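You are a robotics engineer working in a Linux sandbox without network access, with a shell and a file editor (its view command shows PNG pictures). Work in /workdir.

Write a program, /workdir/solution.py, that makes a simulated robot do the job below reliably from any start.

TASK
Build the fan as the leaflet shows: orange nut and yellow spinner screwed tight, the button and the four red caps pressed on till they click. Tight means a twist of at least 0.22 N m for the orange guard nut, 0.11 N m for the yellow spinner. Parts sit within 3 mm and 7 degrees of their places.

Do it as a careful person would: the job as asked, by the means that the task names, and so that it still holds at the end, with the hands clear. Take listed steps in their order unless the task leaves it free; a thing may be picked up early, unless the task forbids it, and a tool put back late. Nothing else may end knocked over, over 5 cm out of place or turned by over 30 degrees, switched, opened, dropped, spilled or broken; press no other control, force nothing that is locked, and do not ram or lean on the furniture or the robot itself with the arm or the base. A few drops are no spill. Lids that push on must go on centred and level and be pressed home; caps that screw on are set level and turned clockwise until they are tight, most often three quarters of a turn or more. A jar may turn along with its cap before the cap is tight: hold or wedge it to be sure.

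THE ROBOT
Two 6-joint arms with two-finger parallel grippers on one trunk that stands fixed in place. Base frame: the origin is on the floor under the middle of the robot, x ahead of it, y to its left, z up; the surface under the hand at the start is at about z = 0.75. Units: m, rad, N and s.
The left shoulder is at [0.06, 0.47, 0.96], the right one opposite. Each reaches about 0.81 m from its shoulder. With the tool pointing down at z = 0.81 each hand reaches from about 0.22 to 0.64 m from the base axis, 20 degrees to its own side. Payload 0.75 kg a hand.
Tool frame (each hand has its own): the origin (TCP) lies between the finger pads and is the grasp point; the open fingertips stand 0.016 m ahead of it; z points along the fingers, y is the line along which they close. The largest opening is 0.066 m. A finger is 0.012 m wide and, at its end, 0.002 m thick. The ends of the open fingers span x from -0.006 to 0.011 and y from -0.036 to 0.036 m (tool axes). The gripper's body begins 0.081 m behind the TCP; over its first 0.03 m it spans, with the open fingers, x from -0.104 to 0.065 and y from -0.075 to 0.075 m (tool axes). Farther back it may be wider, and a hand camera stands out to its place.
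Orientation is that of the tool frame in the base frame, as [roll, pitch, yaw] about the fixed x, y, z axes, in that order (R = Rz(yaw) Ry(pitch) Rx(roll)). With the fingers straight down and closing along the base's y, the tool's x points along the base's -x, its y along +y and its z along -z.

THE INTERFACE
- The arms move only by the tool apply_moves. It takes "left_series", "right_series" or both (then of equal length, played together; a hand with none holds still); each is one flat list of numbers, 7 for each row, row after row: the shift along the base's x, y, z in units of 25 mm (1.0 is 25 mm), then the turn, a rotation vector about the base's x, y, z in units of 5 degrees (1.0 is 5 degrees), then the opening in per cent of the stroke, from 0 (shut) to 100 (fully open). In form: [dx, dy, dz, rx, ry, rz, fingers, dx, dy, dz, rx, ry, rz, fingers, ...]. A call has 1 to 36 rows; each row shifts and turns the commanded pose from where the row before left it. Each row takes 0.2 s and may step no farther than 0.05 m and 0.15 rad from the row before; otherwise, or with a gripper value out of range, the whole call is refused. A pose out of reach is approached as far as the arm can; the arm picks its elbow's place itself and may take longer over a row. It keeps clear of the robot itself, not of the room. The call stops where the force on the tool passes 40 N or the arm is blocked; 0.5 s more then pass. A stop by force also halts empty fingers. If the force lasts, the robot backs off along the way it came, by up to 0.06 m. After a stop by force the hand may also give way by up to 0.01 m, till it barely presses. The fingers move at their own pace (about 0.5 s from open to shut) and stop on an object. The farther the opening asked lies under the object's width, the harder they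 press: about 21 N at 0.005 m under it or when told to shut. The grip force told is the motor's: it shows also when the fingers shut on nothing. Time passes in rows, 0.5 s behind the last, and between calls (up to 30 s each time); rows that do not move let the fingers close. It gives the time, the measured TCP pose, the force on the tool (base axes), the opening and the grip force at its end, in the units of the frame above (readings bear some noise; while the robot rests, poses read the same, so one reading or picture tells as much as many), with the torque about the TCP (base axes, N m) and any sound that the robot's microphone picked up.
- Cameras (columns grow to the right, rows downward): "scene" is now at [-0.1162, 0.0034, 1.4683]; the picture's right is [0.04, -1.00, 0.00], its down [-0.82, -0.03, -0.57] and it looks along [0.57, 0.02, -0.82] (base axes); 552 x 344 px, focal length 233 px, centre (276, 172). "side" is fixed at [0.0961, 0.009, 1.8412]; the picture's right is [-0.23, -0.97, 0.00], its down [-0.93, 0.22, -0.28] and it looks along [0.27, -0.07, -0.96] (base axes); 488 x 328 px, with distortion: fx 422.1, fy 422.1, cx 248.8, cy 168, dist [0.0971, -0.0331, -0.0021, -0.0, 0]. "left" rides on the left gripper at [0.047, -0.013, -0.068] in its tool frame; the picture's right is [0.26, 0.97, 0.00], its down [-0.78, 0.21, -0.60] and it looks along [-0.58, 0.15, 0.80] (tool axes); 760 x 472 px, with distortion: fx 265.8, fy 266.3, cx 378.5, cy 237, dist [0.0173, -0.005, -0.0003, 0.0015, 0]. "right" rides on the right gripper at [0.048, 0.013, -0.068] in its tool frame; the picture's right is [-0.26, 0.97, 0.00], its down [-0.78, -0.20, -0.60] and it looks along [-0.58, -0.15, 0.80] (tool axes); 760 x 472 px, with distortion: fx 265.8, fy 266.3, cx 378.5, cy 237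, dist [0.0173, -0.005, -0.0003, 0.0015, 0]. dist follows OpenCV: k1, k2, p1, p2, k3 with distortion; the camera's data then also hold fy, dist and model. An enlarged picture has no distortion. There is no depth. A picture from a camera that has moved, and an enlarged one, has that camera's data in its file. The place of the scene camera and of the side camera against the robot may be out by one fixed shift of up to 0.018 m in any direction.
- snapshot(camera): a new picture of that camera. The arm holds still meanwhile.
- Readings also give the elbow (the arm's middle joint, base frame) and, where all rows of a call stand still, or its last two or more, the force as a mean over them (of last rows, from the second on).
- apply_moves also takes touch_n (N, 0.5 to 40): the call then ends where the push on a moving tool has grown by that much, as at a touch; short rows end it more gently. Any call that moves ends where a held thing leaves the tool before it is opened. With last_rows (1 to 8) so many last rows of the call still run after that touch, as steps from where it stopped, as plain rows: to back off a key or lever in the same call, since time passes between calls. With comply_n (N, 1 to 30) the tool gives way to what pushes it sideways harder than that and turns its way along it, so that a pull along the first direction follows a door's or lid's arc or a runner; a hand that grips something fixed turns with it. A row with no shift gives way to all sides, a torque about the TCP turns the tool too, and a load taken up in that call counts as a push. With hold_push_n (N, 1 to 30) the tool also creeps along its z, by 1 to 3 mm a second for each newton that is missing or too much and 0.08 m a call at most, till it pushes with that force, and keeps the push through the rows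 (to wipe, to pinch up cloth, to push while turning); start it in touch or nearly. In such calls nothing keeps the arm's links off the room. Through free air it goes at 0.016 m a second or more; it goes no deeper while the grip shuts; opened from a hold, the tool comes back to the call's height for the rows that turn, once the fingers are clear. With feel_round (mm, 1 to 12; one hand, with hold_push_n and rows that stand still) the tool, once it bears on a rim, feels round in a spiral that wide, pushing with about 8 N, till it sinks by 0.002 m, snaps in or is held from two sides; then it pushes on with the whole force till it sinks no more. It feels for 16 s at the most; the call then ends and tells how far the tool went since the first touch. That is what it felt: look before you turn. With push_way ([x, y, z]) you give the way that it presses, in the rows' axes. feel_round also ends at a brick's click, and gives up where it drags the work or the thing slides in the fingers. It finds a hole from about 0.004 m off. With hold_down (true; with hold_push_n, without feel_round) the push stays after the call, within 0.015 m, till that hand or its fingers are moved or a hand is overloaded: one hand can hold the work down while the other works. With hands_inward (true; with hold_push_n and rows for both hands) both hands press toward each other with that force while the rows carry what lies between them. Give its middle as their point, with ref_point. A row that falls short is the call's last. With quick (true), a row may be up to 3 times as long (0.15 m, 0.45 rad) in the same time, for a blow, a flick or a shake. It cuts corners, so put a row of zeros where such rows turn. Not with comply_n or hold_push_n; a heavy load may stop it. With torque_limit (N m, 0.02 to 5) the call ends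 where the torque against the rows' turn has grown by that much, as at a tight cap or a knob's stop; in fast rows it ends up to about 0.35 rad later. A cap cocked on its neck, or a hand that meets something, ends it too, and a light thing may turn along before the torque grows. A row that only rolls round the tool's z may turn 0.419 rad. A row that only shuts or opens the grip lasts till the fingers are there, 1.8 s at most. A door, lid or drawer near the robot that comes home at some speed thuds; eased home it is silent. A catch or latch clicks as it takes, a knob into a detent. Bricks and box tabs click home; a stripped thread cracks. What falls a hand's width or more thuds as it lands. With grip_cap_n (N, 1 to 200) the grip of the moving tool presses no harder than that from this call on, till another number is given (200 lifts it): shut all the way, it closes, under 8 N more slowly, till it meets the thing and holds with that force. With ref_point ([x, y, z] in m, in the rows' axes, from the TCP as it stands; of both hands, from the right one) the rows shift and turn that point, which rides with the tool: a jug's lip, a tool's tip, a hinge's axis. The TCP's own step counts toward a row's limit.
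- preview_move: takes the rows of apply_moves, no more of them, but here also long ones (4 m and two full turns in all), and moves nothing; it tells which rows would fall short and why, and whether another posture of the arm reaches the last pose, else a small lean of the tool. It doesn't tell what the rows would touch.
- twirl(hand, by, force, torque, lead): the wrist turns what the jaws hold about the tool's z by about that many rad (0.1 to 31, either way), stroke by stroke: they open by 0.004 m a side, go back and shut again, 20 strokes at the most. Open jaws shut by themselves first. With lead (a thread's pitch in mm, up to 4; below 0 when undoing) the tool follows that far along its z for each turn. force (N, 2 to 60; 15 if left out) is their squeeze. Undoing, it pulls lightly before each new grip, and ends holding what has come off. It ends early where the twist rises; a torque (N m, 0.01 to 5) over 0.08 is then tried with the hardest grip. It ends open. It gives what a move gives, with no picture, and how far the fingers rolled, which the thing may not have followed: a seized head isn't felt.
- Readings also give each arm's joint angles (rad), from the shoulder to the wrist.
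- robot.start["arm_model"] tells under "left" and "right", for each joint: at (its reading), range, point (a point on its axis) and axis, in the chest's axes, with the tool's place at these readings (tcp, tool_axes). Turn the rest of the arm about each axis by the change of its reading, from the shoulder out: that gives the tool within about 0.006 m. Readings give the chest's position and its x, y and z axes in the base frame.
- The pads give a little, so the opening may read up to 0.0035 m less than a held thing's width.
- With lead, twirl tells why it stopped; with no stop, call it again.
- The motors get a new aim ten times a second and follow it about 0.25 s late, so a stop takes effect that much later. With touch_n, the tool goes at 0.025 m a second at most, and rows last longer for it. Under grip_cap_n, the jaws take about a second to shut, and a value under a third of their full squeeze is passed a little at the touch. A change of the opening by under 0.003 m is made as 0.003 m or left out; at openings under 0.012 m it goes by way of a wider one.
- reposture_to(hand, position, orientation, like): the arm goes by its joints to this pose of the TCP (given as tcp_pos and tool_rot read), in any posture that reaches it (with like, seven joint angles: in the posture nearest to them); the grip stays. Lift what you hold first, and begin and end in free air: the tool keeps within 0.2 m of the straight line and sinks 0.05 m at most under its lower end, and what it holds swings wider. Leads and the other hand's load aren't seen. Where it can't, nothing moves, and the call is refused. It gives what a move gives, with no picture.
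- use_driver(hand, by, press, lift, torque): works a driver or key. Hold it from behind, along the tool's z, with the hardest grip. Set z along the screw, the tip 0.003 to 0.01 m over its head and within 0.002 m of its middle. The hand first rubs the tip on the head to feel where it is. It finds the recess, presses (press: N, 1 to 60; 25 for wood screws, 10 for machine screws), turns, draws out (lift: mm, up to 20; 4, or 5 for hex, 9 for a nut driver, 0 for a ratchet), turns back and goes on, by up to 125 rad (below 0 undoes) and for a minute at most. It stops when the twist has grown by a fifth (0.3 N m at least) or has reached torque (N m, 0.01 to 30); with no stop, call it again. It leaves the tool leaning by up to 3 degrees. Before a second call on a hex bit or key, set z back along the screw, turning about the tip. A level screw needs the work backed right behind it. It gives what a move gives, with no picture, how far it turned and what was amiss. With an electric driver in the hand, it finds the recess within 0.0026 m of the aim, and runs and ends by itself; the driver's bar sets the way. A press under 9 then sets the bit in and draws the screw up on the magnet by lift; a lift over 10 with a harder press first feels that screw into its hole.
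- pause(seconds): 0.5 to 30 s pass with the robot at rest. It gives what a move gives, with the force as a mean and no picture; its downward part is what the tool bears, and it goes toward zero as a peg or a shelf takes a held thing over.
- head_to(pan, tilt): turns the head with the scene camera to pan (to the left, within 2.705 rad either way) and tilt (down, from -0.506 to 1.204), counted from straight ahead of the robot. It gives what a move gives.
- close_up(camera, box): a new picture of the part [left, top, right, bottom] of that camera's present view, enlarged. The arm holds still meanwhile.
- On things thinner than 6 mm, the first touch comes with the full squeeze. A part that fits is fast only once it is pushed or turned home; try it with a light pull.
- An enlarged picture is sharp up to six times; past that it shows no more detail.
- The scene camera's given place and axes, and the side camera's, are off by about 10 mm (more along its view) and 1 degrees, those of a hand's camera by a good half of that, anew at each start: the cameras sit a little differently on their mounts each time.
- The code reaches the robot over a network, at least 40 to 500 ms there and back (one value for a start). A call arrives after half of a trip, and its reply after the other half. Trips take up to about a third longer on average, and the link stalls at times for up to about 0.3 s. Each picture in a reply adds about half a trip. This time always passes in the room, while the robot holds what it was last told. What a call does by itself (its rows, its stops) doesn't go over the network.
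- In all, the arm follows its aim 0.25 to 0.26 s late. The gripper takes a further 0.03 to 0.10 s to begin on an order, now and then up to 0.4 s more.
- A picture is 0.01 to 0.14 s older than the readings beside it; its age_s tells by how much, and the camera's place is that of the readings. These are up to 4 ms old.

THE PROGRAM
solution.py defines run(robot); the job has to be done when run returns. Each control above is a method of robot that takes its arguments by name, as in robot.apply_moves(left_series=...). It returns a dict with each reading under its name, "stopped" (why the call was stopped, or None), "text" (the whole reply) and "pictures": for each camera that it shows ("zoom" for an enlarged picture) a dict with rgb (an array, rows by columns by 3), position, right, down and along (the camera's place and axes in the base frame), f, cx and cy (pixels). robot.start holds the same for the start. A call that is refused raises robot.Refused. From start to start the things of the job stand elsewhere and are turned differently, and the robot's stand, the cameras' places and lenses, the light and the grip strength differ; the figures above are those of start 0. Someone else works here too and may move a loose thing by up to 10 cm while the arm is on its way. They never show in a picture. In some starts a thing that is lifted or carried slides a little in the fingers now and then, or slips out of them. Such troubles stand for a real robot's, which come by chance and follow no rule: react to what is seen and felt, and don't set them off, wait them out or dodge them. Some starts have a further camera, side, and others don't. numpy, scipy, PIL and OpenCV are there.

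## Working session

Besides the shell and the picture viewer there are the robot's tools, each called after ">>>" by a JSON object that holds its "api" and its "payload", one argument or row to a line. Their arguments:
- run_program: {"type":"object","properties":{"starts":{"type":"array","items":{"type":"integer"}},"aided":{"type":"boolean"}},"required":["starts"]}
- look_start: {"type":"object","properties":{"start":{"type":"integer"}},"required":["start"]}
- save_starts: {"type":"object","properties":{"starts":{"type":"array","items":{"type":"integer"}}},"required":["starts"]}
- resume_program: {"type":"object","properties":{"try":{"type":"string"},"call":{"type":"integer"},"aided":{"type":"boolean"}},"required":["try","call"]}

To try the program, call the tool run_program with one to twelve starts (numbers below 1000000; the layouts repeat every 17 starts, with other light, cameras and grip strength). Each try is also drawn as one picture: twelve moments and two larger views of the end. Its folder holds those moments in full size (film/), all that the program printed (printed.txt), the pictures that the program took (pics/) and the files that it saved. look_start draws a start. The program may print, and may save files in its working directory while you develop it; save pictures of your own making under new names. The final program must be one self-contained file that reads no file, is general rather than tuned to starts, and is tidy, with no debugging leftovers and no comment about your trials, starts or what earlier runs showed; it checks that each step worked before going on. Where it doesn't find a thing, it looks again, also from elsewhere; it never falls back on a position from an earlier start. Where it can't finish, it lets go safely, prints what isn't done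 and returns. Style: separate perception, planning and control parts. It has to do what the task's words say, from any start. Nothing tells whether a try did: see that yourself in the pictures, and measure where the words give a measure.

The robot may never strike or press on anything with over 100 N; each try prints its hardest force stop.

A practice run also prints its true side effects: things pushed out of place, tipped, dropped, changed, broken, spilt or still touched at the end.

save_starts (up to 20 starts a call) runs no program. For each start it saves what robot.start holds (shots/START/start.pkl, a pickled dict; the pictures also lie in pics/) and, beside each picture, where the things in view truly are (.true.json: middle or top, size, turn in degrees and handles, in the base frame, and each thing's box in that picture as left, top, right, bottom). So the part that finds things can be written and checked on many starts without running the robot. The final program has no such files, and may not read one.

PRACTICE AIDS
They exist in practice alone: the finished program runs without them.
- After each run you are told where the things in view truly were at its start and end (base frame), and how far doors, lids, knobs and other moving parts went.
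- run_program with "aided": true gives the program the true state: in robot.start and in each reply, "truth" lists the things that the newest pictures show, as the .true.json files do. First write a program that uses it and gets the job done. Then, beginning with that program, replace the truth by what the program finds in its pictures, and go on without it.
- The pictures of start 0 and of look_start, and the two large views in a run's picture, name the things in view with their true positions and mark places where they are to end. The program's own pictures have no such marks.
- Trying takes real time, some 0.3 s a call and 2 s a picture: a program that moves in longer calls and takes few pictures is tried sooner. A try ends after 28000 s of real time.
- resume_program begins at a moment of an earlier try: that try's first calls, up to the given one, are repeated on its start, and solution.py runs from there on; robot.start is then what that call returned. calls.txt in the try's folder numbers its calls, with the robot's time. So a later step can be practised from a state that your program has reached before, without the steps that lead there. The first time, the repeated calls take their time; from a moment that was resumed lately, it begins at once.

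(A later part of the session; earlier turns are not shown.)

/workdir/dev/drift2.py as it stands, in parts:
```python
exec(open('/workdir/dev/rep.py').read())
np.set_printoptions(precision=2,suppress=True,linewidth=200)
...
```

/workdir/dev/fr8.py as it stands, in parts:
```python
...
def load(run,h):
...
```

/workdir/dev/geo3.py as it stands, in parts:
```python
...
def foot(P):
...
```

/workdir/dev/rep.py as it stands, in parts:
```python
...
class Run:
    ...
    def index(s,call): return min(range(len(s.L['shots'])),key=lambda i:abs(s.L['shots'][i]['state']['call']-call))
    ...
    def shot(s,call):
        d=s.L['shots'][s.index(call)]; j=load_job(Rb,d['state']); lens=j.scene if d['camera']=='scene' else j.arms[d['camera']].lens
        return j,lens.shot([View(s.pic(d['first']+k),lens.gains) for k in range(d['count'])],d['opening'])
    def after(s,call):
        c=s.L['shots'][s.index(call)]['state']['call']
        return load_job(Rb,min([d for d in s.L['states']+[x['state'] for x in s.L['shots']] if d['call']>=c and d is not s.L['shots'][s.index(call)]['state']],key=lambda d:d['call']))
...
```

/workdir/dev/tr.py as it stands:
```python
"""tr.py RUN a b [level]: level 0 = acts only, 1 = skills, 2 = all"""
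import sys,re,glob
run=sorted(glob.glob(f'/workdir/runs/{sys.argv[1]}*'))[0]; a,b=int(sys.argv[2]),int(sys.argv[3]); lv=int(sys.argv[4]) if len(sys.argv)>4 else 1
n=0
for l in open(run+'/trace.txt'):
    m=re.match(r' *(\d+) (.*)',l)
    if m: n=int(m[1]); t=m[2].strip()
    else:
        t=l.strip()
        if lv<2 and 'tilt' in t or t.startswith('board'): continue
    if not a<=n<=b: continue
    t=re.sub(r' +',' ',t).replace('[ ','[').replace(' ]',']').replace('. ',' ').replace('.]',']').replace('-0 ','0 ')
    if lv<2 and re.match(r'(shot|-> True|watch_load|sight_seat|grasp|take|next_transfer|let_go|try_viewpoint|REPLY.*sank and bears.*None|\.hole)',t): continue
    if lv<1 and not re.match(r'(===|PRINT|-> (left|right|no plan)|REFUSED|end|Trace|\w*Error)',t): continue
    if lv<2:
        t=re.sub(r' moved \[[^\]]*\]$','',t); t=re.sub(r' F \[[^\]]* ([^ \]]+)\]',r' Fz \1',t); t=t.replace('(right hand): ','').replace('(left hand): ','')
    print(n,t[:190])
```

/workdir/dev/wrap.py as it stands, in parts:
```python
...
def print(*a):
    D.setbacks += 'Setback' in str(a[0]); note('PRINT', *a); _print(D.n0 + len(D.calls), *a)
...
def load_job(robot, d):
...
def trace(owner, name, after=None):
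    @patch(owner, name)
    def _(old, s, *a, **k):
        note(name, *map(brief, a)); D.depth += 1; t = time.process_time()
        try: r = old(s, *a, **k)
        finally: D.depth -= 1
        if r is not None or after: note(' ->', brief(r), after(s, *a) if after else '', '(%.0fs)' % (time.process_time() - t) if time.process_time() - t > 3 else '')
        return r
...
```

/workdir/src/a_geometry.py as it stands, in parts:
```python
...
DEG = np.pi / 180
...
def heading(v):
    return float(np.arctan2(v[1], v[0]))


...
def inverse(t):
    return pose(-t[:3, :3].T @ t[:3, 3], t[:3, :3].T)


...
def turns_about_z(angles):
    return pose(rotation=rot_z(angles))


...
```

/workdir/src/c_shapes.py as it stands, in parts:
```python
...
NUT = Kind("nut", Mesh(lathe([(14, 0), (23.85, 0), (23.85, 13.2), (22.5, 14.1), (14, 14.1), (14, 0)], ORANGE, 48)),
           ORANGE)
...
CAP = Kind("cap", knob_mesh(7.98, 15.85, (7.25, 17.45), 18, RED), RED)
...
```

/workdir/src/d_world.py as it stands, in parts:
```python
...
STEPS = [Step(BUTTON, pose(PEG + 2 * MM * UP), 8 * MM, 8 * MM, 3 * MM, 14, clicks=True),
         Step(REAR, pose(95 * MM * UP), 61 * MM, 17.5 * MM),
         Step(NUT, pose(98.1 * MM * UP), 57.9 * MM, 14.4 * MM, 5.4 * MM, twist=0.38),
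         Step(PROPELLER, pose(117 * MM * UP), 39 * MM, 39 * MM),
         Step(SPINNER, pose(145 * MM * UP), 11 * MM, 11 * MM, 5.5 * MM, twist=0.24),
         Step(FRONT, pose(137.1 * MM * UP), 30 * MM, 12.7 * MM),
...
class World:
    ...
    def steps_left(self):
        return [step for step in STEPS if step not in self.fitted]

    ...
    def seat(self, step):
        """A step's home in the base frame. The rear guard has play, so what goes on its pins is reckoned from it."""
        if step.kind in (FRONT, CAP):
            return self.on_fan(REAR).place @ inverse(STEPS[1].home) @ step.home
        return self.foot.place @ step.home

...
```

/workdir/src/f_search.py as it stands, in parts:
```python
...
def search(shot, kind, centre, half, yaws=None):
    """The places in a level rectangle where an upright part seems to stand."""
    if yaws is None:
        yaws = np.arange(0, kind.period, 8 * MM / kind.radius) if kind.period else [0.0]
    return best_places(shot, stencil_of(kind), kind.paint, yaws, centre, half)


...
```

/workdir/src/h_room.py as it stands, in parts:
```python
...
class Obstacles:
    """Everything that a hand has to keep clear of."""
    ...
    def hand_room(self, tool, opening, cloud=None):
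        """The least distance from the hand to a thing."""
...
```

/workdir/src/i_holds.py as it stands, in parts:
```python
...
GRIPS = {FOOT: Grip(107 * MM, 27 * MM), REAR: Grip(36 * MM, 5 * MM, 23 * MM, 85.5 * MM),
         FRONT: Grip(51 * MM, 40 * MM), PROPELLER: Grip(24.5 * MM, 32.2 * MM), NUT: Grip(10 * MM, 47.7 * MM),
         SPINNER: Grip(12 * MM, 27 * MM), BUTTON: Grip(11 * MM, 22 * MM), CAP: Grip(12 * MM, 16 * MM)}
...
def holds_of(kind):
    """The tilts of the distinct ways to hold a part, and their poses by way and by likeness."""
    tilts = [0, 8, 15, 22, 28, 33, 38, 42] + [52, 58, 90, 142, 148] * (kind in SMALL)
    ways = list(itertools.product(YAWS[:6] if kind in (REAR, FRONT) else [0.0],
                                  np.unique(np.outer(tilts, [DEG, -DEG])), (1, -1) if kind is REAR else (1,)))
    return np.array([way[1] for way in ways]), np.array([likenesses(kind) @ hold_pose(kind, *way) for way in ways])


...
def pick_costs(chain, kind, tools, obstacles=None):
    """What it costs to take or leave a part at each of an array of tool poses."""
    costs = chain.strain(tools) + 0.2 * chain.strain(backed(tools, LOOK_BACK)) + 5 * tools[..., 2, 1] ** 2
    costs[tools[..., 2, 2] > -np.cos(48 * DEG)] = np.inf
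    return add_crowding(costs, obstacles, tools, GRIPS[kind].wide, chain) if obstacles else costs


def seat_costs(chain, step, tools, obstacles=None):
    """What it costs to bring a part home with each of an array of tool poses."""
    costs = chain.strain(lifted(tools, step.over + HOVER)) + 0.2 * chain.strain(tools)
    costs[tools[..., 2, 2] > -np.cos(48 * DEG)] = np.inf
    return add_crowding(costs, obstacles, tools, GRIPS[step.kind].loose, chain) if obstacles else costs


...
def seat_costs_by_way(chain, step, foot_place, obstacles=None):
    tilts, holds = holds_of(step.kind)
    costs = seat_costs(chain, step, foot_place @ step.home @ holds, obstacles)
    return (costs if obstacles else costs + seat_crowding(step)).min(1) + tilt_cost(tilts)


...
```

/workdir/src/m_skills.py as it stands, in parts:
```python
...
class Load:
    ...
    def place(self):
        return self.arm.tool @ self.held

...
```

```bash
cd /workdir; cat > dev/q1.py <<'E'
exec(open('/workdir/dev/rep.py').read())
np.set_printoptions(precision=1,suppress=True,linewidth=220)
for run,act in (('059_start8',26),('059_start8',28),('059_start10',24),('059_start10',27)):
    r=Run(run); j=load_job(Rb,r.L['states'][act]); w=j.world; step=w.steps_left[0]; tilts,holds=holds_of(CAP); ob=Obstacles(w)
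    print(run,act,'step',STEPS.index(step),'foot',w.foot.place[:3,3]*1e3,'station',j.station[:3,3]*1e3,heading(w.foot.place[:3,0])/DEG,heading(j.station[:3,0])/DEG,'seat',w.seat(step)[:3,3]*1e3); print(tilts/DEG)
    for side,ch in j.chains.items():
        print(side,'seat',seat_costs_by_way(ch,step,w.foot.place,ob),'\n  free',seat_costs(ch,step,w.foot.place@step.home@holds).min(1))
        for p in w.loose: print(side,p.place[:3,3]*1e3,pick_costs(ch,CAP,p.place@holds,ob).min(1))
r=Run('059_start5'); j,shot=r.shot(328); j2=r.after(328); w=j2.world; step=STEPS[2]; held=j.load.held; ch=j.load.arm.chain
turns=turns_about_z(np.arange(72)*5*DEG); tools=w.seat(step)@turns@inverse(held); ob=Obstacles(w)
print(seat_costs(ch,step,tools)); print(np.array([ob.hand_room(t,GRIPS[NUT].loose) for t in tools])*1e3)
E
python dev/q1.py
```

```text
059_start8 26 step 8 foot [471.4 -91.  757.2] station [468.5 -87.1 757.2] 144.86426620736745 145.21329498901227 seat [570.1 -73.7 897.3]
[-148. -142.  -90.  -58.  -52.  -42.  -38.  -33.  -28.  -22.  -15.   -8.   -0.    8.   15.   22.   28.   33.   38.   42.   52.   58.   90.  142.  148.]
left seat [inf inf inf inf inf inf inf inf inf inf inf inf inf inf inf inf inf inf inf inf inf inf inf inf inf] 
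  free [inf inf inf inf inf inf inf inf inf inf inf inf inf inf inf inf inf inf inf inf inf inf inf inf inf]
left [ 408.9 -231.9  757.2] [inf inf inf inf inf inf inf inf inf inf inf inf inf inf inf inf inf inf inf inf inf inf inf inf inf]
left [ 514.  -251.   757.6] [inf inf inf inf inf inf inf inf inf inf inf inf inf inf inf inf inf inf inf inf inf inf inf inf inf]
right seat [inf inf inf inf inf inf inf inf inf inf inf inf inf inf inf inf inf inf inf inf inf inf inf inf inf] 
  free [inf inf inf inf inf 0.3 0.3 0.3 0.3 1.  inf inf inf inf inf 1.  0.1 0.  0.  0.2 inf inf inf inf inf]
right [ 408.9 -231.9  757.2] [inf inf inf inf inf 0.4 0.4 0.4 0.5 0.8 0.6 2.3 inf inf inf 2.9 1.2 1.2 0.6 0.6 inf inf inf inf inf]
right [ 514.  -251.   757.6] [inf inf inf inf inf 0.2 0.2 0.2 0.1 0.1 1.6 inf inf inf inf inf 0.3 0.3 0.3 0.4 inf inf inf inf inf]
059_start8 28 step 9 foot [473.  -89.5 757.3] station [471.9 -91.  757. ] 144.77105019994565 144.99917170369542 seat [456.1   7.6 898.7]
[-148. -142.  -90.  -58.  -52.  -42.  -38.  -33.  -28.  -22.  -15.   -8.   -0.    8.   15.   22.   28.   33.   38.   42.   52.   58.   90.  142.  148.]
left seat [inf inf inf inf inf 4.1 3.  2.  1.3 0.8 0.9 inf inf inf 1.  0.5 0.9 1.4 2.2 3.1 inf inf inf inf inf] 
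  free [inf inf inf inf inf 0.3 0.3 0.2 0.2 0.2 0.5 inf inf inf 0.4 0.  0.  0.  0.1 0.2 inf inf inf inf inf]
left [ 408.9 -231.9  757.2] [inf inf inf inf inf inf inf inf inf inf inf inf inf inf inf inf inf inf inf inf inf inf inf inf inf]
right seat [inf inf inf inf inf inf inf inf inf  3. inf inf inf inf inf inf inf inf inf inf inf inf inf inf inf] 
  free [inf inf inf inf inf 0.3 0.3 0.3 0.2 0.3 1.  inf inf inf 0.9 0.  0.  0.  0.1 0.2 inf inf inf inf inf]
right [ 408.9 -231.9  757.2] [inf inf inf inf inf 0.4 0.4 0.4 0.5 0.8 0.5 2.  inf inf inf 2.3 1.1 1.2 0.6 0.6 inf inf inf inf inf]
059_start10 24 step 8 foot [417.  -39.7 758.4] station [413.  -38.2 759.2] 158.8361512540194 159.49794968503895 seat [506.2   3.1 899.4]
[-148. -142.  -90.  -58.  -52.  -42.  -38.  -33.  -28.  -22.  -15.   -8.   -0.    8.   15.   22.   28.   33.   38.   42.   52.   58.   90.  142.  148.]
left seat [inf inf inf inf inf inf inf inf inf inf inf inf inf inf inf inf inf inf inf inf inf inf inf inf inf] 
  free [inf inf inf inf inf 0.3 0.3 0.3 0.3 0.8 inf inf inf inf inf 0.6 0.  0.  0.1 0.2 inf inf inf inf inf]
left [ 364.8 -183.7  757.1] [inf inf inf inf inf inf inf inf inf inf inf inf inf inf inf inf inf inf inf inf inf inf inf inf inf]
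left [ 416.9 -181.5  757.2] [inf inf inf inf inf inf inf inf inf inf inf inf inf inf inf inf inf inf inf inf inf inf inf inf inf]
right seat [inf inf inf inf inf inf inf inf inf inf inf inf inf inf inf inf inf inf inf inf inf inf inf inf inf] 
  free [inf inf inf inf inf 0.3 0.3 0.3 0.5 2.1 inf inf inf inf inf inf 0.2 0.  0.1 0.1 inf inf inf inf inf]
right [ 364.8 -183.7  757.1] [inf inf inf inf inf 0.4 0.3 0.3 0.3 0.8 0.9 1.9 inf inf inf 2.6 1.  0.6 0.6 0.5 inf inf inf inf inf]
right [ 416.9 -181.5  757.2] [inf inf inf inf inf 0.2 0.3 0.6 1.  1.9 inf inf inf inf inf inf 2.3 0.7 0.5 0.6 inf inf inf inf inf]
059_start10 27 step 9 foot [417.6 -35.2 758. ] station [415.9 -36.5 757.1] 158.9149521675694 158.94451278924743 seat [375.4  54.7 898.7]
[-148. -142.  -90.  -58.  -52.  -42.  -38.  -33.  -28.  -22.  -15.   -8.   -0.    8.   15.   22.   28.   33.   38.   42.   52.   58.   90.  142.  148.]
left seat [inf inf inf inf inf 4.2 3.1 2.1 1.3 0.8 0.5 0.3 0.  0.  0.2 0.4 0.9 1.5 2.5 3.3 inf inf inf inf inf] 
  free [inf inf inf inf inf 0.3 0.2 0.2 0.2 0.1 0.1 0.  0.  0.  0.  0.  0.1 0.2 0.3 0.3 inf inf inf inf inf]
left [ 416.9 -181.5  757.2] [inf inf inf inf inf inf inf inf inf inf inf inf inf inf inf inf inf inf inf inf inf inf inf inf inf]
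right seat [inf inf inf inf inf 5.7 4.9 4.4 3.  1.7 2.  inf inf inf 2.2 inf inf 4.1 4.3 4.9 inf inf inf inf inf] 
  free [inf inf inf inf inf 0.3 0.3 0.3 0.2 0.2 0.5 inf inf inf 0.4 0.  0.  0.  0.2 0.2 inf inf inf inf inf]
right [ 416.9 -181.5  757.2] [inf inf inf inf inf 0.2 0.3 0.4 0.7 1.7 inf inf inf inf inf inf 1.7 0.7 0.5 0.6 inf inf inf inf inf]
[inf inf inf 1.  0.7 0.5 0.3 0.2 0.2 0.2 0.1 0.1 0.1 0.1 0.1 0.1 0.1 0.1 0.1 0.  0.  0.  0.  0.  0.  0.  0.  0.  0.  0.  0.  0.  0.1 0.1 0.1 0.1 0.1 0.1 0.1 0.1 0.1 0.1 0.1 0.2 0.3 0.5 0.7 1.  inf inf inf inf inf inf
 inf inf inf inf inf inf inf inf inf inf inf inf inf inf inf inf inf inf]
[1.2 1.3 1.2 1.2 1.3 1.3 1.2 1.  0.  1.2 1.3 1.2 1.2 1.3 1.2 1.3 0.  1.1 1.2 1.3 1.2 1.2 1.3 1.3 1.2 1.  0.  1.2 1.3 1.2 1.2 1.3 1.2 1.3 0.  1.1 1.2 1.3 1.2 1.2 1.3 1.3 1.2 1.  0.  1.2 1.3 1.2 1.2 1.3 1.2 1.3 0.  1.1
 1.2 1.3 1.2 1.2 1.3 1.3 1.2 1.  0.  1.2 1.3 1.2 1.2 1.3 1.2 1.3 0.  1.1]
```

```bash
cd /workdir; for r in runs/0[45]*; do n=$(grep -c "=== act" $r/trace.txt 2>/dev/null); echo "$(basename $r) acts $n: $(grep -h "left the tool\|slipped out" $r/trace.txt 2>/dev/null | grep PRINT | sed 's/ *PRINT Setback://; s/stopped in row . //; s/; the comm.*//; s/arm stopped: the held thing//' | tr '\n' '|')"; done | cut -c1-200
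```

```text
040_start16 acts : 
041_start16 acts : 
042_start16 acts : 
043_start16 acts : 
044_start16 acts : 
045_start16 acts : 
046_start16 acts : 
047_start16 acts : 
048_start0 acts : 
048_start1 acts : 
048_start11 acts : 
048_start12 acts : 
048_start13 acts : 
048_start15 acts : 
048_start16 acts : 
048_start2 acts : 
048_start4 acts : 
048_start6 acts : 
048_start7 acts : 
048_start8 acts : 
049_start0 acts 4: 
049_start2 acts 2: 
049_start7 acts 2: 
050_start0 acts 0: 
051_start0 acts 9: 
051_start2 acts 10: 
051_start5 acts 9: 
052_start0 acts 0: 
053_start0 acts 14:  115 the right arm stopped: (right hand): the held thing left the tool|
053_start2 acts 9: 
053_start5 acts 8: 
054_start0 acts 23: 
054_start2 acts 17:  511 the left arm stopped: stopped in row 34 (left hand): the held thing left the tool|
054_start5 acts 14: 
055_start0 acts 11: 
056_start0 acts 70: 
057_start0 acts 9: 
058_start0 acts 20:  491 the right arm stopped: stopped in row 13 (right hand): the held thing left the tool| 550 the right arm stopped: (right hand): the held thing left the tool| 577 the right arm s
058_start1 acts 46: 
058_start3 acts 21: 
058_start4 acts 22: 
058_start5 acts 16:  423 the right arm stopped: stopped in row 12 (right hand): the held thing left the tool| 449 the right arm stopped: stopped in row 11 (right hand): the held thing left the tool|
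058_start6 acts 26: 
058_start7 acts 23: 
058_start8 acts 18: 
059_start0 acts 24:  230 the right arm stopped: (right hand): the held thing left the tool|
059_start1 acts 28: 
059_start10 acts 30: 
059_start11 acts 29: 
059_start2 acts 30: 
059_start3 acts 29: 
059_start4 acts 30: 
059_start5 acts 31: 
059_start6 acts 26: 
059_start7 acts 30: 
059_start8 acts 31: 
059_start9 acts 26: 
```

```bash
cd /workdir; for r in 053_start0 054_start2 058_start0 058_start5 058_start4 058_start7 058_start3; do echo "## $r"; grep -h "PRINT\|REPLY.*left the\|REPLY.*thud" runs/$r/trace.txt | cut -c1-150 | head -8; done; python dev/tr.py 054_start2 495 515 1 | cut -c1-160; python dev/tr.py 053_start0 100 118 1 | cut -c1-160; python - <<'E'
import pickle,glob,numpy as np
# slides in the fingers: changes of the held pose between successive looks
import re
for d in sorted(glob.glob('/workdir/runs/059*')):
    last=None; out=[]
    for l in open(d+'/trace.txt'):
        if re.search(r'\d+ +take ',l): last=None; kind=l.split()[3]
        m=re.search(r'^ *(\d+).*-> +\S* *held \[(.*?)\] \[(.*?)\]',l)
        if m:
            p=np.array(m[2].split(),float); z=np.array(m[3].split(),float)
            if last is not None and (np.linalg.norm(p-last[0])>2.5 or np.linalg.norm(z-last[1])>4): out.append('%s:%s %.0fmm %.0f°'%(m[1],kind,np.linalg.norm(p-last[0]),np.linalg.norm(z-last[1])))
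            last=p,z
    print(d[-8:],out)
E
```

```text
## 053_start0
 115   REPLY  7 (right hand): the held thing left the tool;  None
 115 PRINT Setback: the right arm stopped: stopped in row 7 (right hand): the held thing left the tool; the commanded pose is now the measured one.
 403 PRINT Setback: the propeller is not on its seat.
 438 PRINT Setback: the propeller is nowhere to be seen.
## 054_start2
 511   REPLY  34 (left hand): the held thing left the tool;  None
 511 PRINT Setback: the left arm stopped: stopped in row 34 (left hand): the held thing left the tool; the commanded pose is now the measured one.
 546 PRINT Setback: the propeller is nowhere to be seen.
 580 PRINT Setback: the propeller is nowhere to be seen.
## 058_start0
  66 PRINT Setback: the cap is not where it was.
 491   REPLY  13 (right hand): the held thing left the tool;  None
 491 PRINT Setback: the right arm stopped: stopped in row 13 (right hand): the held thing left the tool; the commanded pose is now the measured one.
 550   REPLY  6 (right hand): the held thing left the tool;  None
 550 PRINT Setback: the right arm stopped: stopped in row 6 (right hand): the held thing left the tool; the commanded pose is now the measured one.
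 577   REPLY  6 (right hand): the held thing left the tool;  None
 577 PRINT Setback: the right arm stopped: stopped in row 6 (right hand): the held thing left the tool; the commanded pose is now the measured one.
## 058_start5
 256 PRINT Setback: the rear guard is not where it was.
 379 PRINT Setback: the fingers did not get round the nut.
 423   REPLY  12 (right hand): the held thing left the tool;  None
 423 PRINT Setback: the right arm stopped: stopped in row 12 (right hand): the held thing left the tool; the commanded pose is now the measured one.
 449   REPLY  11 (right hand): the held thing left the tool;  None
 449 PRINT Setback: the right arm stopped: stopped in row 11 (right hand): the held thing left the tool; the commanded pose is now the measured one.
## 058_start4
 466 PRINT Setback: the spinner is not on its seat.
 474 PRINT Setback: the spinner is not where it was.
 482 PRINT Setback: the spinner is not where it was.
 490 PRINT Setback: the spinner is not where it was.
## 058_start7
 328 PRINT Setback: the rear guard is not on its seat.
 561 PRINT Setback: the spinner is not on its seat.
 595 PRINT Setback: the spinner is nowhere to be seen.
 629 PRINT Setback: the spinner is nowhere to be seen.
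## 058_start3
 110 PRINT Setback: the fingers shut to 0 mm on the spinner.
 559 PRINT Setback: the front guard is not on its seat.
 593 PRINT Setback: the front guard is nowhere to be seen.
 627 PRINT Setback: the front guard is nowhere to be seen.
495 === act 12 cpu 96 wall 608
495 height_on_seat nut
497  0.88/525 rear guard [404.1 -60 852] tilt 0.5 yaw 156.8 err [-4.1 -0.9 0.4] tilt 1
497  0.91/308 nut [403.5 -60.3 853.1] tilt 0.5 yaw 156.9 err [-5.6 -0.3 -1.9] tilt 1
497 -> -0.0020
497 === act 13 cpu 96 wall 610
497 -> left propeller [415.6 315.3 757] tilt 0.1 yaw -2.0 err [-4.4 0.4 0] tilt 0 tilt 22 cost 1.0 step 3
500  0.96/324 propeller [415.7 314.8 757.2] tilt 0.2 yaw -2.0 err [-4.3 -0.2 0.2] tilt 0
506 creep left 0.6 miss [0.1 -0.2 -0.8] turn [-0.3 0.1 -0] Fz 3.9
507 shut 30.0
510  0.88/254 propeller [415.1 314.6 802.2] tilt 0.6 yaw -1.6 err [-4.8 -0.3 -0.8] tilt 0
510 -> held [13.5 0 35.8] [-21.8 -0.1 -53] o 30.0
510 bring_home propeller
511 REPLY 34 the held thing left the tool; None
511 PRINT Setback: the left arm stopped: stopped in row 34 the held thing left the tool; the commanded pose is now the measured one.
511 recover
511 === act 14 cpu 97 wall 626
511 survey
100  0.81/435 foot [554.3 -12.6 756.9] tilt 0.4 yaw -158.1 err [3.9 5 -0.2] tilt 0
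100  0.98/351 button [460.8 -49.8 777.4] tilt 1.3 yaw -159.2 err [2.8 6 -2.1] tilt 0
100 -> -0.0010
100 === act 2 cpu 85 wall 231
100 -> right spinner [294.4 -165 757] tilt 0.1 yaw 0.0 err [3.4 3 -0.5] tilt 0 tilt 0 cost 0.2 to [468.8 -199.6 757] (5s)
104 .s 0.95/343 spinner [295.4 -164.9 756.1] tilt 0.3 yaw -0.0 err [4.4 3.1 -1.4] tilt 0
109 creep left 0.7 miss [0.2 1.4 -0.7] turn [0.2 -0.3 0.1] Fz 2.6
110 shut 26.2
114  0.97/392 spinner [298.5 -165.6 802.1] tilt 3.2 yaw -0.1 err [5.1 3.8 -1.4] tilt 3
114 -> held [2.2 -0.3 22.9] [-2.9 1.4 -57.2] o 26.2
114 set_down [468.8 -199.6 757] [0 3.6 23]
115 REPLY 7 the held thing left the tool; None
115 PRINT Setback: the right arm stopped: stopped in row 7 the held thing left the tool; the commanded pose is now the measured one.
115 recover
115 === act 3 cpu 90 wall 247
115 survey
9_start0 ['727:cap 15mm 37°', '739:cap 16mm 8°', '763:cap 1mm 9°', '773:cap 3mm 12°', '788:cap 3mm 4°']
9_start1 ['312:nut 1mm 6°', '773:cap 4mm 3°']
_start10 ['755:cap 4mm 2°']
_start11 ['801:cap 3mm 2°']
9_start2 ['500:propeller 3mm 0°', '708:front 3mm 1°', '735:front 6mm 6°']
9_start3 ['535:spinner 1mm 4°']
9_start4 ['218:button 3mm 4°', '314:nut 2mm 6°']
9_start5 []
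9_start6 []
9_start7 ['384:nut 3mm 14°', '709:cap 3mm 2°']
9_start8 ['101:button 4mm 16°', '832:cap 5mm 2°']
9_start9 ['347:propeller 5mm 1°']
```

```bash
cd /workdir; cat dev/sub.py; cat src/e_vision.py
```

```text
def sub(f,*pairs):
    f='/workdir/'+(f if '.' in f else 'src/'+f+'.py'); s=open(f).read()
    for a,b in pairs:
        if isinstance(a,tuple):
            i=s.index(a[0]); j=s.index(a[1],i) if a[1] else len(s); s=s[:i]+b+s[j:]
        else:
            assert a in s,(f,a); s=s.replace(a,b)
    open(f,'w').write(s)
# ======================================================================================
# Perception: pictures, paints and the fitting of shapes to edges
# ======================================================================================

MAT_COLOUR = np.array([85.0, 95.0, 103.0])
RIBBED = (ORANGE, YELLOW)       # the paints of the parts that have fine ribs, which their shapes leave out


class View:
    """A picture as a pinhole camera took it. Camera axes: x right, y down, z along the view."""

    def __init__(self, picture, gains=1.0):
        self.f, self.centre = picture["f"], np.array([picture["cx"], picture["cy"]]) - 0.5
        rgb = picture["rgb"]
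        if "dist" in picture:
            lens = np.array([[self.f, 0, self.centre[0]], [0, picture["fy"], self.centre[1]], [0, 0, 1]])
            pinhole = lens.copy()
            pinhole[1, 1] = self.f
            maps = cv2.initUndistortRectifyMap(lens, np.asarray(picture["dist"], float), None, pinhole,
                                               rgb.shape[1::-1], cv2.CV_32F)
            rgb = cv2.remap(rgb, *maps, cv2.INTER_CUBIC, borderMode=cv2.BORDER_REPLICATE)
        self.rgb = (rgb * gains).astype(np.float32)
        self.size = np.array(rgb.shape[1::-1])
        axes = np.stack([picture["right"], picture["down"], picture["along"]], 1)
        self.told = pose(picture["position"], Rotation.from_matrix(axes).as_matrix())

    def project(self, points):
        return points[..., :2] / np.maximum(points[..., 2:], 1e-4) * self.f + self.centre

    def rays(self, pixels):
        flat = (np.asarray(pixels, float) - self.centre) / self.f
        return np.concatenate([flat, np.ones_like(flat[..., :1])], -1)

    def inside(self, pixels, margin=0):
        return ((pixels >= margin) & (pixels <= self.size - 1 - margin)).all(-1)

    def box_around(self, points):
        """The box, shaped like the picture, that holds these points; no smaller than is worth enlarging."""
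        pixels = self.project(points)
        low, high = pixels.min(0), pixels.max(0)
        half = np.clip(((high - low) / self.size).max(), 1 / 6, 0.99) * self.size / 2
        middle = np.clip((low + high) / 2, half, self.size - half)
        return [int(x) for x in (*(middle - half), *(middle + half))]

    def colours(self, pixels):
        """The colours at a two-dimensional array of pixels."""
        return cv2.remap(self.rgb, pixels.astype(np.float32), None, cv2.INTER_LINEAR,
                         borderMode=cv2.BORDER_REPLICATE)


def likeness(rgb, paint):
    """How much white-balanced colours look like a paint, from 0 to 1."""
    logs = np.log(rgb + 10)
    u, v = logs[..., 0] - logs[..., 1], logs[..., 2] - logs[..., 1]
    if paint == GREEN:
        score = np.minimum((-u - 0.08) / 0.35, (0.04 - v) / 0.2)
    elif paint == BLUE:
        score = np.minimum((-u - 0.18) / 0.3, (v + 0.08) / 0.12)
    elif paint == RED:
        score = np.minimum((u - 0.28) / 0.4, (v + 0.6) / 0.25)
    elif paint == ORANGE:
        score = np.minimum((u - 0.3) / 0.17, (-v - 0.35) / 0.3)
    elif paint == YELLOW:
        score = np.minimum((-v - 0.45) / 0.35, (0.48 - u) / 0.12)
    elif paint == WOOD:
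        score = np.minimum((u - 0.08) / 0.12, (-v - 0.15) / 0.15)
    elif paint == CREAM:
        light = rgb.mean(-1)
        score = np.maximum((light - 110) / 60, np.minimum((u - v + 0.1) / 0.18, (light - 40) / 30))
        score = np.minimum(score, (0.36 - np.hypot(u - 0.03, v + 0.05)) / 0.12)
    else:
        score = np.minimum((92 - rgb.max(-1)) / 45, (0.45 - np.hypot(u, v)) / 0.2)
    return np.clip(score, 0, 1)


def first_hits(rays, bodies):
    """The depth and paint of what each ray meets first among (mesh, pose in the camera) bodies."""
    depth, paint = np.full(len(rays), np.inf), np.full(len(rays), BACKDROP)
    rays32 = rays.astype(np.float32)
    for mesh, place in bodies:
        eye = inverse(place)[:3, 3]
        facing = np.flatnonzero(np.sum((eye - mesh.centres) * mesh.normals, 1) > 0)
        quads = apply(place, mesh.points)[mesh.faces[facing]]
        walls = unit(np.cross(quads, np.roll(quads, -1, 1))).astype(np.float32)
        within = rays32 @ walls[:, 0].T <= 1e-6
        for k in (1, 2, 3):
            within &= rays32 @ walls[:, k].T <= 1e-6
        r, q = np.nonzero(within)
        normals = mesh.normals[facing[q]] @ place[:3, :3].T
        reach = np.sum(normals * quads[q, 0], 1) / np.minimum(np.sum(normals * rays[r], 1), -1e-9)
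        reach[reach <= 0] = np.inf
        np.minimum.at(depth, r, reach)
        nearest = np.isfinite(reach) & (reach == depth[r])
        paint[r[nearest]] = mesh.paints[facing[q[nearest]]]
    return depth, paint


@dataclass
class Outline:
    """Points on the visible paint borders of a shape in one view."""
    view: View
    edges: np.ndarray       # the mesh edge of each point, running with the shape on its left
    along: np.ndarray       # where on that edge, from 0 to 1
    inner: np.ndarray       # the paint on the shape's side
    outer: np.ndarray       # the paint beyond

    def locate(self, mesh, place):
        """The points in the camera frame, their pixels and the outward normals in the picture."""
        start, end = (apply(place, mesh.points[self.edges[:, k]]) for k in (0, 1))
        points = start + self.along[:, None] * (end - start)
        pixels = self.view.project(points)
        way = unit(self.view.project(points + 1e-4 * unit(end - start)) - pixels)
        return points, pixels, np.stack([-way[:, 1], way[:, 0]], 1)

    def only(self, keep):
        return Outline(self.view, self.edges[keep], self.along[keep], self.inner[keep], self.outer[keep])


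def outline_of(view, mesh, place, others=(), most=500, gap=2.0):
    """Samples the borders of a shape that should show in a view, given the other bodies there."""
    eye = inverse(place)[:3, 3]
    facing = np.sum((eye - mesh.centres) * mesh.normals, 1) > 0
    edges = np.vstack([mesh.edges, mesh.edges[:, [1, 0, 3, 2]]])
    left, right = mesh.paints[edges[:, 2]], mesh.paints[edges[:, 3]]
    edges = edges[facing[edges[:, 2]] & (left != HIDDEN) & (~facing[edges[:, 3]] | (left < right))]
    ends = apply(place, mesh.points)[edges[:, :2]]
    pixels = view.project(ends)
    near = (ends[..., 2].min(1) > 0.01) & (pixels.max(1) > 0).all(1) & (pixels.min(1) < view.size).all(1)
    edges, spans = edges[near], np.linalg.norm(pixels[near, 1] - pixels[near, 0], axis=1)
    total = np.r_[0, np.cumsum(spans)]
    marks = np.arange(0.5, total[-1], max(2.0, total[-1] / most))
    which = np.searchsorted(total, marks, side="right") - 1
    inner = mesh.paints[edges[which, 2]]
    outline = Outline(view, edges[which], (marks - total[which]) / spans[which], inner, inner)
    points, pixels, normals = outline.locate(mesh, place)
    probes = np.vstack([pixels - 0.3 * normals, pixels + gap * normals])
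    depth, paint = (a.reshape(2, -1) for a in first_hits(view.rays(probes), [(mesh, place), *others]))
    outline.outer = paint[1]
    clear = (depth[1] > points[:, 2] - 2 * MM) & (paint[0] == inner)
    clear &= ~(np.isin(inner, (STEEL, CREAM)) & np.isin(paint[1], (STEEL, CREAM)) | (inner == STEEL) & (paint[1] == BACKDROP))
    return outline.only(clear & (paint[1] != inner) & (paint[1] < FINGER) & view.inside(pixels, 3))


def find_edges(outline, pixels, normals, reach):
    """Searches across an outline; gives each edge's offset in pixels and how clear it is."""
    steps = np.arange(-reach - 5, reach + 6)
    line = pixels[:, None] + steps[None, :, None] * normals[:, None]
    side = (normals[:, ::-1] * [1, -1])[:, None]
    rgb = sum(outline.view.colours(line + k * side) for k in (-1.2, 0, 1.2)) / 3
    belongs = np.zeros(rgb.shape[:2])
    for inner, outer in set(zip(outline.inner, outline.outer)):
        rows = (outline.inner == inner) & (outline.outer == outer)
        if inner in (DARK, FINGER) and outer in (BACKDROP, CREAM):
            belongs[rows] = -np.log(rgb[rows].max(-1) + 10) / 0.5
        elif inner in (CREAM, STEEL) and outer != BACKDROP:
            belongs[rows] = 1 - likeness(rgb[rows], outer)
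        else:
            belongs[rows] = likeness(rgb[rows], inner)
    mean = (belongs[:, :-1] + belongs[:, 1:]) / 2
    fall = np.minimum(mean[:, 2:-7] - mean[:, 7:-2], 1) * outline.view.inside(line[:, 5:-5], 3)
    change = np.linalg.norm(rgb[:, 2:] - rgb[:, :-2], axis=2)
    near = steps[5:-5] / (reach + 1)
    best = np.argmax(fall * (1 - 0.5 * near ** 2) * np.sqrt(change[:, 4:-4]), 1)
    rows = np.arange(len(best))[:, None]
    window = best[:, None] + 5 + np.arange(-3, 4)
    contrast = rgb[rows[:, 0], window[:, -1]] - rgb[rows[:, 0], window[:, 0]]
    slope = np.einsum("nkc,nc->nk", rgb[rows, window + 1] - rgb[rows, window - 1], unit(contrast))
    slope = np.maximum(slope - 0.3 * slope.max(1, keepdims=True), 0) + 1e-6
    offset = np.sum(slope * steps[window], 1) / slope.sum(1)
    return offset, np.clip((fall[rows[:, 0], best] - 0.2) / 0.4, 0, 1)


@dataclass
class Fit:
    """A shape's pose, and how well the pictures bear it out."""
    place: np.ndarray
    cover: np.ndarray       # the covariance of a step that nudges the pose
    share: float            # the share of the expected outline that was found in place
    count: int              # the number of outline points found in place

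    def moved(self, frame):
        """The same fit in another frame, given the pose of its present frame in that one."""
        turn = np.kron(np.eye(2), frame[:3, :3])
        return Fit(frame @ self.place, turn @ self.cover @ turn.T, self.share, self.count)


def spread(shift, turn, axes=np.eye(3)):
    """A pose covariance from the standard deviations along and about axes, one for each or one for all."""
    roots = np.kron(np.eye(2), axes) * np.r_[np.ones(3) * shift, np.ones(3) * turn]
    return roots @ roots.T


def edge_terms(outline, mesh, place, targets):
    """How far an outline lies from its edges, the slope of that, and its noise, all in pixels."""
    points, pixels, normals = outline.locate(mesh, place)
    scale = outline.view.f / points[:, 2]
    way = np.c_[normals, -np.sum(normals * points[:, :2], 1) / points[:, 2]] * scale[:, None]
    slope = np.c_[way, np.cross(points - place[:3, 3], way)]
    roughness = np.where(np.isin(outline.inner, RIBBED), 0.2 * MM, 0.07 * MM)
    return np.sum((targets - pixels) * normals, 1), slope, np.hypot(0.35, roughness * scale)


def fit_shape(views, mesh, guess, cover, others=(), reach=4 * MM, start=None):
    """Fits a shape to the edges in views taken from one place; the guess and its covariance are the prior.

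    A seventh unknown lets all edges lie a little outside or inside the outline, so that size says little of range.
    """
    prior, place = np.eye(7), guess if start is None else start
    prior[:6, :6] = np.linalg.inv(cover)
    normal, swell, share, count = prior, 0.0, 0.0, 0
    reaches = [reach, reach] + [reach / 2 ** k for k in range(1, 6) if reach / 2 ** k > 0.6 * MM] + [0.6 * MM] * 2
    for reach in reaches:
        found = []
        for view in views:
            outline = outline_of(view, mesh, place, others)
            if len(outline.edges) > 5:
                points, pixels, normals = outline.locate(mesh, place)
                span = int(np.clip(reach * view.f / np.median(points[:, 2]), 2, 70))
                offset, clear = find_edges(outline, pixels, normals, span)
                found.append((outline, pixels + offset[:, None] * normals, clear, np.full(len(clear), span)))
        if not found:
            return Fit(place, cover, 0.0, 0)
        clear, spans = (np.concatenate([f[k] for f in found]) for k in (2, 3))
        for narrowing in (1.0, 0.6, 0.35, 0.2, 0.2):
            terms = [edge_terms(outline, mesh, place, targets) for outline, targets, _, _ in found]
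            miss, slope, noise = (np.concatenate(t) for t in zip(*terms))
            miss, slope = miss - swell * noise, np.c_[slope, noise]
            width = np.maximum(1.5 * noise, spans * narrowing * 0.5)
            weight = clear / (1 + (miss / width) ** 2) ** 2 / noise ** 2 * min(1, 120 / len(miss))
            normal = slope.T @ (slope * weight[:, None]) + prior
            step = np.linalg.solve(normal, slope.T @ (weight * miss) + prior @ np.r_[difference(guess, place), -swell])
            place, swell = nudged(place, step[:6]), swell + step[6]
        good = (clear > 0.3) & (np.abs(miss) < 3 * noise)
        share, count = float(good.mean()), int(good.sum())
    return Fit(place, np.linalg.inv(normal)[:6, :6], share, count)
```

```bash
cd /workdir; cat src/a_geometry.py | grep -n "^def \|^[A-Z_]* *=\|^import\|^from" | cut -c1-140; cat src/c_shapes.py src/b_mesh.py
```

```text
6:import functools
7:import itertools
8:from dataclasses import dataclass, field, replace
10:import cv2
11:import numpy as np
12:from scipy import fft
13:from scipy.spatial import cKDTree
14:from scipy.spatial.transform import Rotation
20:MM = 1e-3
21:DEG = np.pi / 180
22:UP = np.array([0.0, 0.0, 1.0])
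25:def unit(v):
30:def length(v):
34:def wrap(angle, period=2 * np.pi):
38:def shortfall(value, ample):
43:def heading(v):
47:def level(angle):
52:def rot(vector):
56:def rotvec(matrix):
60:def rot_about(axis, angle):
68:def rot_y(angle):
72:def rot_z(angle):
76:def rot_between(a, b):
84:def angle_between(a, b):
88:def pose(position=(0, 0, 0), rotation=np.eye(3)):
95:def inverse(t):
99:def squared(t):
104:def apply(t, points):
108:def nudged(t, step):
113:def shifted(t, shift):
117:def lifted(t, height):
121:def backed(t, distance):
126:def turns_about_z(angles):
130:def difference(a, b):
135:def tilt_of(t):
139:def righted(t):
# Every part's own frame has its origin in the middle of its underside and z up its axis.
# The foot's origin lies under the shaft, with x towards the toe.
PIN_ANGLES = np.pi / 4 + np.arange(4) * np.pi / 2
PIN_CIRCLE = 99 * MM
PEG = np.array([100, 0, 20]) * MM
TABLE_TOP, BOARD_TOP = 0.750, 0.757
BOARD_HALF = np.array([0.155, 0.4])
WORK_PLACE = np.array([0.5, 0.0, BOARD_TOP])        # the middle of the space ahead that both arms reach


def on_pin_circle(angle):
    return pose(level(angle) * PIN_CIRCLE, rot_z(angle))


def shaft_mesh():
    """The threaded boss and the shaft on top of the motor."""
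    return Mesh(lathe([(13.5, 97.3), (13.5, 112.5), (5.9, 112.5), (5.9, 117), (2.95, 117), (2.95, 155), (2, 156),
                       (0, 156)], [CREAM] * 2 + [STEEL] * 5, 24))


def foot_mesh():
    plate = np.array([(125.1, 0), (124.7, 17.9), (119.5, 31.4), (109.3, 41.4), (96.1, 46.4), (40.1, 55.3), (-8, 62.6),
                      (-21.6, 61.2), (-37.2, 55.8), (-51.7, 44.3), (-61.7, 28.2), (-65.2, 12.8), (-65.7, 0),
                      (-65.6, -29.8), (-57.6, -49.5), (-40.5, -62.2), (-22.1, -64.4), (-8.1, -62.2), (40, -54.4),
                      (96, -45.8), (109.2, -41.2), (119.5, -31.3), (124.6, -17.9)])
    inset = plate + 1.5 * unit(np.roll(plate, -1, 0) - np.roll(plate, 1, 0))[:, ::-1] * [-1, 1]
    key = square(14.8, 8)[1::2]
    lofts = [prism([(inset, 2.2), (plate, 5.2), (plate, 18.2), (inset, 20.7)], CREAM),
             lathe([(0, 30), (28, 30), (36.1, 42), (36.1, 93), (34.1, 95), (0, 95)], CREAM),
             prism([(key, 95), (key, 97.3)], DARK),
             *shaft_mesh().lofts,
             lathe([(2.9, 20), (2.9, 29.3), (2.3, 29.9), (0, 29.9)], DARK, 16, pose(PEG * [1, 1, 0]))]
    bracket = np.vstack([circle(15.7, 16)[:9], [(-19, -43), (19, -43)]])
    for angle in (0, np.pi):
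        place = pose(63 * MM * UP, rot_z(angle) @ rot([np.pi / 2, 0, 0]))
        lofts.append(prism([(bracket, 37.5), (bracket, 43.6)], CREAM, place))
        lofts.append(lathe([(8.75, 43.6), (8.75, 49.4), (7.2, 50.9), (0, 50.9)], GREEN, 24, place))
    return Mesh(*lofts)


def rear_guard_mesh():
    hole, hub = square(15.55, 48), circle(37.05, 48)
    lug = np.vstack([np.roll(circle(8.9, 24), 6, 0)[:13], [(-13, 8.9), (-13, -8.9)]])
    lofts = [lathe(ring(82.95, 88, 33.8, 42.1), GREEN, 96),
             loft([(hole, 0), (hub, 0), (hub, 3.1), (hole, 3.1), (hole, 0)], GREEN)]
    for angle in PIN_ANGLES:
        lofts.append(prism([(lug, 37.4), (lug, 42)], GREEN, on_pin_circle(angle)))
        lofts.append(lathe([(2.95, 42), (2.95, 54.2), (2.35, 54.8), (0, 54.8)], GREEN, 16, on_pin_circle(angle)))
    return Mesh(*lofts)


def front_guard_mesh():
    bridge = np.array([(-14, -6.1), (-6, -6.1), (-6, 6.1), (-14, 6.1)])
    lofts = [lathe(ring(83.05, 88, 0, 6), GREEN, 96),
             lathe([(0, 41), (20, 41), (20, 53.5), (18, 55.8), (13.1, 55.8), (0, 56)], [GREEN] * 4 + [CREAM])]
    for angle in PIN_ANGLES:
        lofts.append(lathe(ring(3.65, 9, 0, 3.9), GREEN, 24, on_pin_circle(angle)))
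        lofts.append(prism([(bridge, 0), (bridge, 3.9)], GREEN, on_pin_circle(angle)))
    return Mesh(*lofts)


def propeller_mesh():
    blade = np.array([(13.4, -5.3, 5.7), (39.9, -17.9, 4.1), (47.5, -20.6, 3.9), (55, -20.7, 4), (62.3, -16.9, 4.7),
                      (68.2, -8.3, 6), (71.3, 4.5, 7.8), (70.4, 18.4, 9.8), (63.9, 32.9, 12.1), (54.4, 42.1, 14.2),
                      (46.4, 44.8, 15.4), (39, 42, 16.6), (27.5, 21.3, 15.7), (21.1, 13.4, 15), (11.3, 4.8, 14.4)])
    sections = [(blade[:, :2], blade[:, 2] - 0.6), (blade[:, :2], blade[:, 2])]
    return Mesh(lathe(ring(3.35, 16.1, 0, 28), BLUE),
                *(prism(sections, BLUE, pose(rotation=rot_z(k * np.pi / 2))) for k in range(4)))


def knob_mesh(radius, shoulder, crown, height, paint):
    """A round cap with a bevelled top and a blind hole underneath; the crown is (radius, height)."""
    return Mesh(lathe([(0, 1), (3.3, 1), (3.3, 0), (radius, 0), (radius, shoulder), crown, (0, height)],
                      [HIDDEN] * 2 + [paint] * 4))


def finger_mesh(opening):
    """Both fingers in the tool frame. Only their slim ends are modelled closely enough to be fitted."""
    sections = [(-70, -24, 26, 9, 52), (-38, -21, 24, 5, 46), (-24, -16, 16.4, 3.9, 19.7), (16, -1.4, 8.6, -0.1, 1.6)]
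    lofts = []
    for side in (1, -1):
        outlines = [((np.array([(x1, y0), (x1, y1), (x0, y1), (x0, y0)]) + [0, opening / MM / 2]) * [1, side], z)
                    for z, x0, x1, y0, y1 in sections]
        lofts.append(prism([(outline[::side], z) for outline, z in outlines], [HIDDEN] * 3 + [FINGER] * 2))
    return Mesh(*lofts)


def cloud_of(*meshes, spacing=4 * MM):
    """Points spread over the surfaces of meshes."""
    points = []
    for quad in (mesh.points[face] for mesh in meshes for face in mesh.faces):
        sides = np.linalg.norm(quad - np.roll(quad, 1, 0), axis=1)
        u, v = (np.linspace(0, 1, int(span / spacing) + 2)[:, None] for span in (sides[1::2].max(), sides[::2].max()))
        near, far = quad[0] + u * (quad[1] - quad[0]), quad[3] + u * (quad[2] - quad[3])
        points.append((near + v[:, None] * (far - near)).reshape(-1, 3))
    points = np.vstack(points)
    return points[np.unique(np.floor(points / spacing), axis=0, return_index=True)[1]]


class Kind:
    """One kind of part. The cage is the profile of a guard's wires, which are too thin to be fitted."""

    def __init__(self, name, mesh, paint, period=0.0, cage=None):
        self.name, self.mesh, self.paint, self.cage = name, mesh, paint, cage
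        self.period = period        # the turn about its axis after which it looks the same; 0 for round parts
        self.radius = np.linalg.norm(mesh.points[:, :2], axis=1).max()
        self.height = mesh.points[:, 2].max()

    def cloud(self):
        return cloud_of(self.mesh, *([Mesh(lathe(self.cage, HIDDEN))] if self.cage else []))


FOOT = Kind("foot", foot_mesh(), CREAM, 2 * np.pi)
REAR = Kind("rear guard", rear_guard_mesh(), GREEN, np.pi / 2, [(37, 2), (62, 4), (76, 11), (84, 22), (86, 34)])
FRONT = Kind("front guard", front_guard_mesh(), GREEN, np.pi / 2, [(86, 6), (84, 18), (76, 30), (60, 39), (20, 43)])
PROPELLER = Kind("propeller", propeller_mesh(), BLUE, np.pi / 2)
NUT = Kind("nut", Mesh(lathe([(14, 0), (23.85, 0), (23.85, 13.2), (22.5, 14.1), (14, 14.1), (14, 0)], ORANGE, 48)),
           ORANGE)
SPINNER = Kind("spinner", knob_mesh(13.47, 16.2, (10.75, 19.7), 21, YELLOW), YELLOW)
BUTTON = Kind("button", knob_mesh(10.95, 14.7, (10.2, 16.5), 17, DARK), DARK)
CAP = Kind("cap", knob_mesh(7.98, 15.85, (7.25, 17.45), 18, RED), RED)

GUARDS = Kind("guards", joined((REAR.mesh, pose()), (FRONT.mesh, pose(42.1 * MM * UP))), GREEN, np.pi / 2)
DRUM = Kind("guards without lugs",
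            Mesh(lathe([(0, 0), (62, 0), (88, 33.8), (88, 48.1), (20, 60), (20, 98), (0, 98)], HIDDEN, 48)), GREEN)
SMALL = (NUT, SPINNER, BUTTON, CAP)
# ======================================================================================
# Part shapes
# ======================================================================================

GREEN, BLUE, RED, ORANGE, YELLOW, DARK, CREAM, STEEL, WOOD, FINGER, HIDDEN = range(11)
BACKDROP = -1


class Mesh:
    """A painted surface of flat four-sided faces, with the edges that the faces share."""

    def __init__(self, *lofts):
        self.lofts = lofts
        points, faces, paints, edges = [], [], [], []
        for rings, paint in lofts:
            first_point, first_face = sum(map(len, points)), sum(map(len, faces))
            bands, sides = len(rings) - 1, rings.shape[1]
            p = first_point + np.arange((bands + 1) * sides).reshape(bands + 1, sides)
            f = first_face + np.arange(bands * sides).reshape(bands, sides)
            p_next, f_before = np.roll(p, -1, 1), np.roll(f, 1, 1)
            points.append(rings.reshape(-1, 3))
            faces.append(np.stack([p[:-1], p_next[:-1], p_next[1:], p[1:]], -1).reshape(-1, 4))
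            paints.append(np.repeat(np.broadcast_to(paint, bands), sides))
            edges.append(np.stack([p[:-1], p[1:], f_before, f], -1).reshape(-1, 4))
            edges.append(np.stack([p[1:-1], p_next[1:-1], f[1:], f[:-1]], -1).reshape(-1, 4))
            if np.allclose(rings[0], rings[-1]):
                edges.append(np.stack([p[0], p_next[0], f[0], f[-1]], -1))
        self.points, self.faces = np.vstack(points), np.vstack(faces)
        self.paints, edges = np.concatenate(paints), np.vstack(edges)
        # An edge is (start, end, the face on its left seen from outside, the face on its right).
        self.edges = edges[np.linalg.norm(self.points[edges[:, 0]] - self.points[edges[:, 1]], axis=1) > 1e-7]
        quads = self.points[self.faces]
        self.normals = unit(np.cross(quads[:, 2] - quads[:, 0], quads[:, 3] - quads[:, 1]))
        self.centres = quads.mean(1)


def joined(*bodies):
    """One mesh from (mesh, pose) pairs."""
    return Mesh(*((apply(place, rings), paint) for mesh, place in bodies for rings, paint in mesh.lofts))


def circle(radius, sides):
    angles = np.arange(sides) * 2 * np.pi / sides
    return radius * np.stack([np.cos(angles), np.sin(angles)], -1)


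def square(half, sides):
    """A square drawn with as many points as circle() uses; sides is a multiple of eight."""
    points = circle(1, sides)
    return half * points / np.abs(points).max(1, keepdims=True)


def loft(sections, paint, place=None):
    """Joins (outline, height) sections given in millimetres, from the underside outwards and up."""
    rings = np.array([np.c_[outline, np.full(len(outline), z)] for outline, z in sections]) * MM
    return (rings if place is None else apply(place, rings)), paint


def lathe(profile, paint, sides=32, place=None):
    """A solid of revolution from (radius, height) pairs in millimetres."""
    return loft([(circle(r, sides), z) for r, z in profile], paint, place)


def prism(sections, paint, place=None):
    """A loft that is closed at both ends."""
    (low, z0), (high, z1) = sections[0], sections[-1]
    ends = [(np.broadcast_to(np.mean(o, 0), np.shape(o)), np.mean(z)) for o, z in ((low, z0), (high, z1))]
    return loft([ends[0], *sections, ends[1]], paint, place)


def ring(inner, outer, low, high):
    return [(inner, low), (outer, low), (outer, high), (inner, high), (inner, low)]
```

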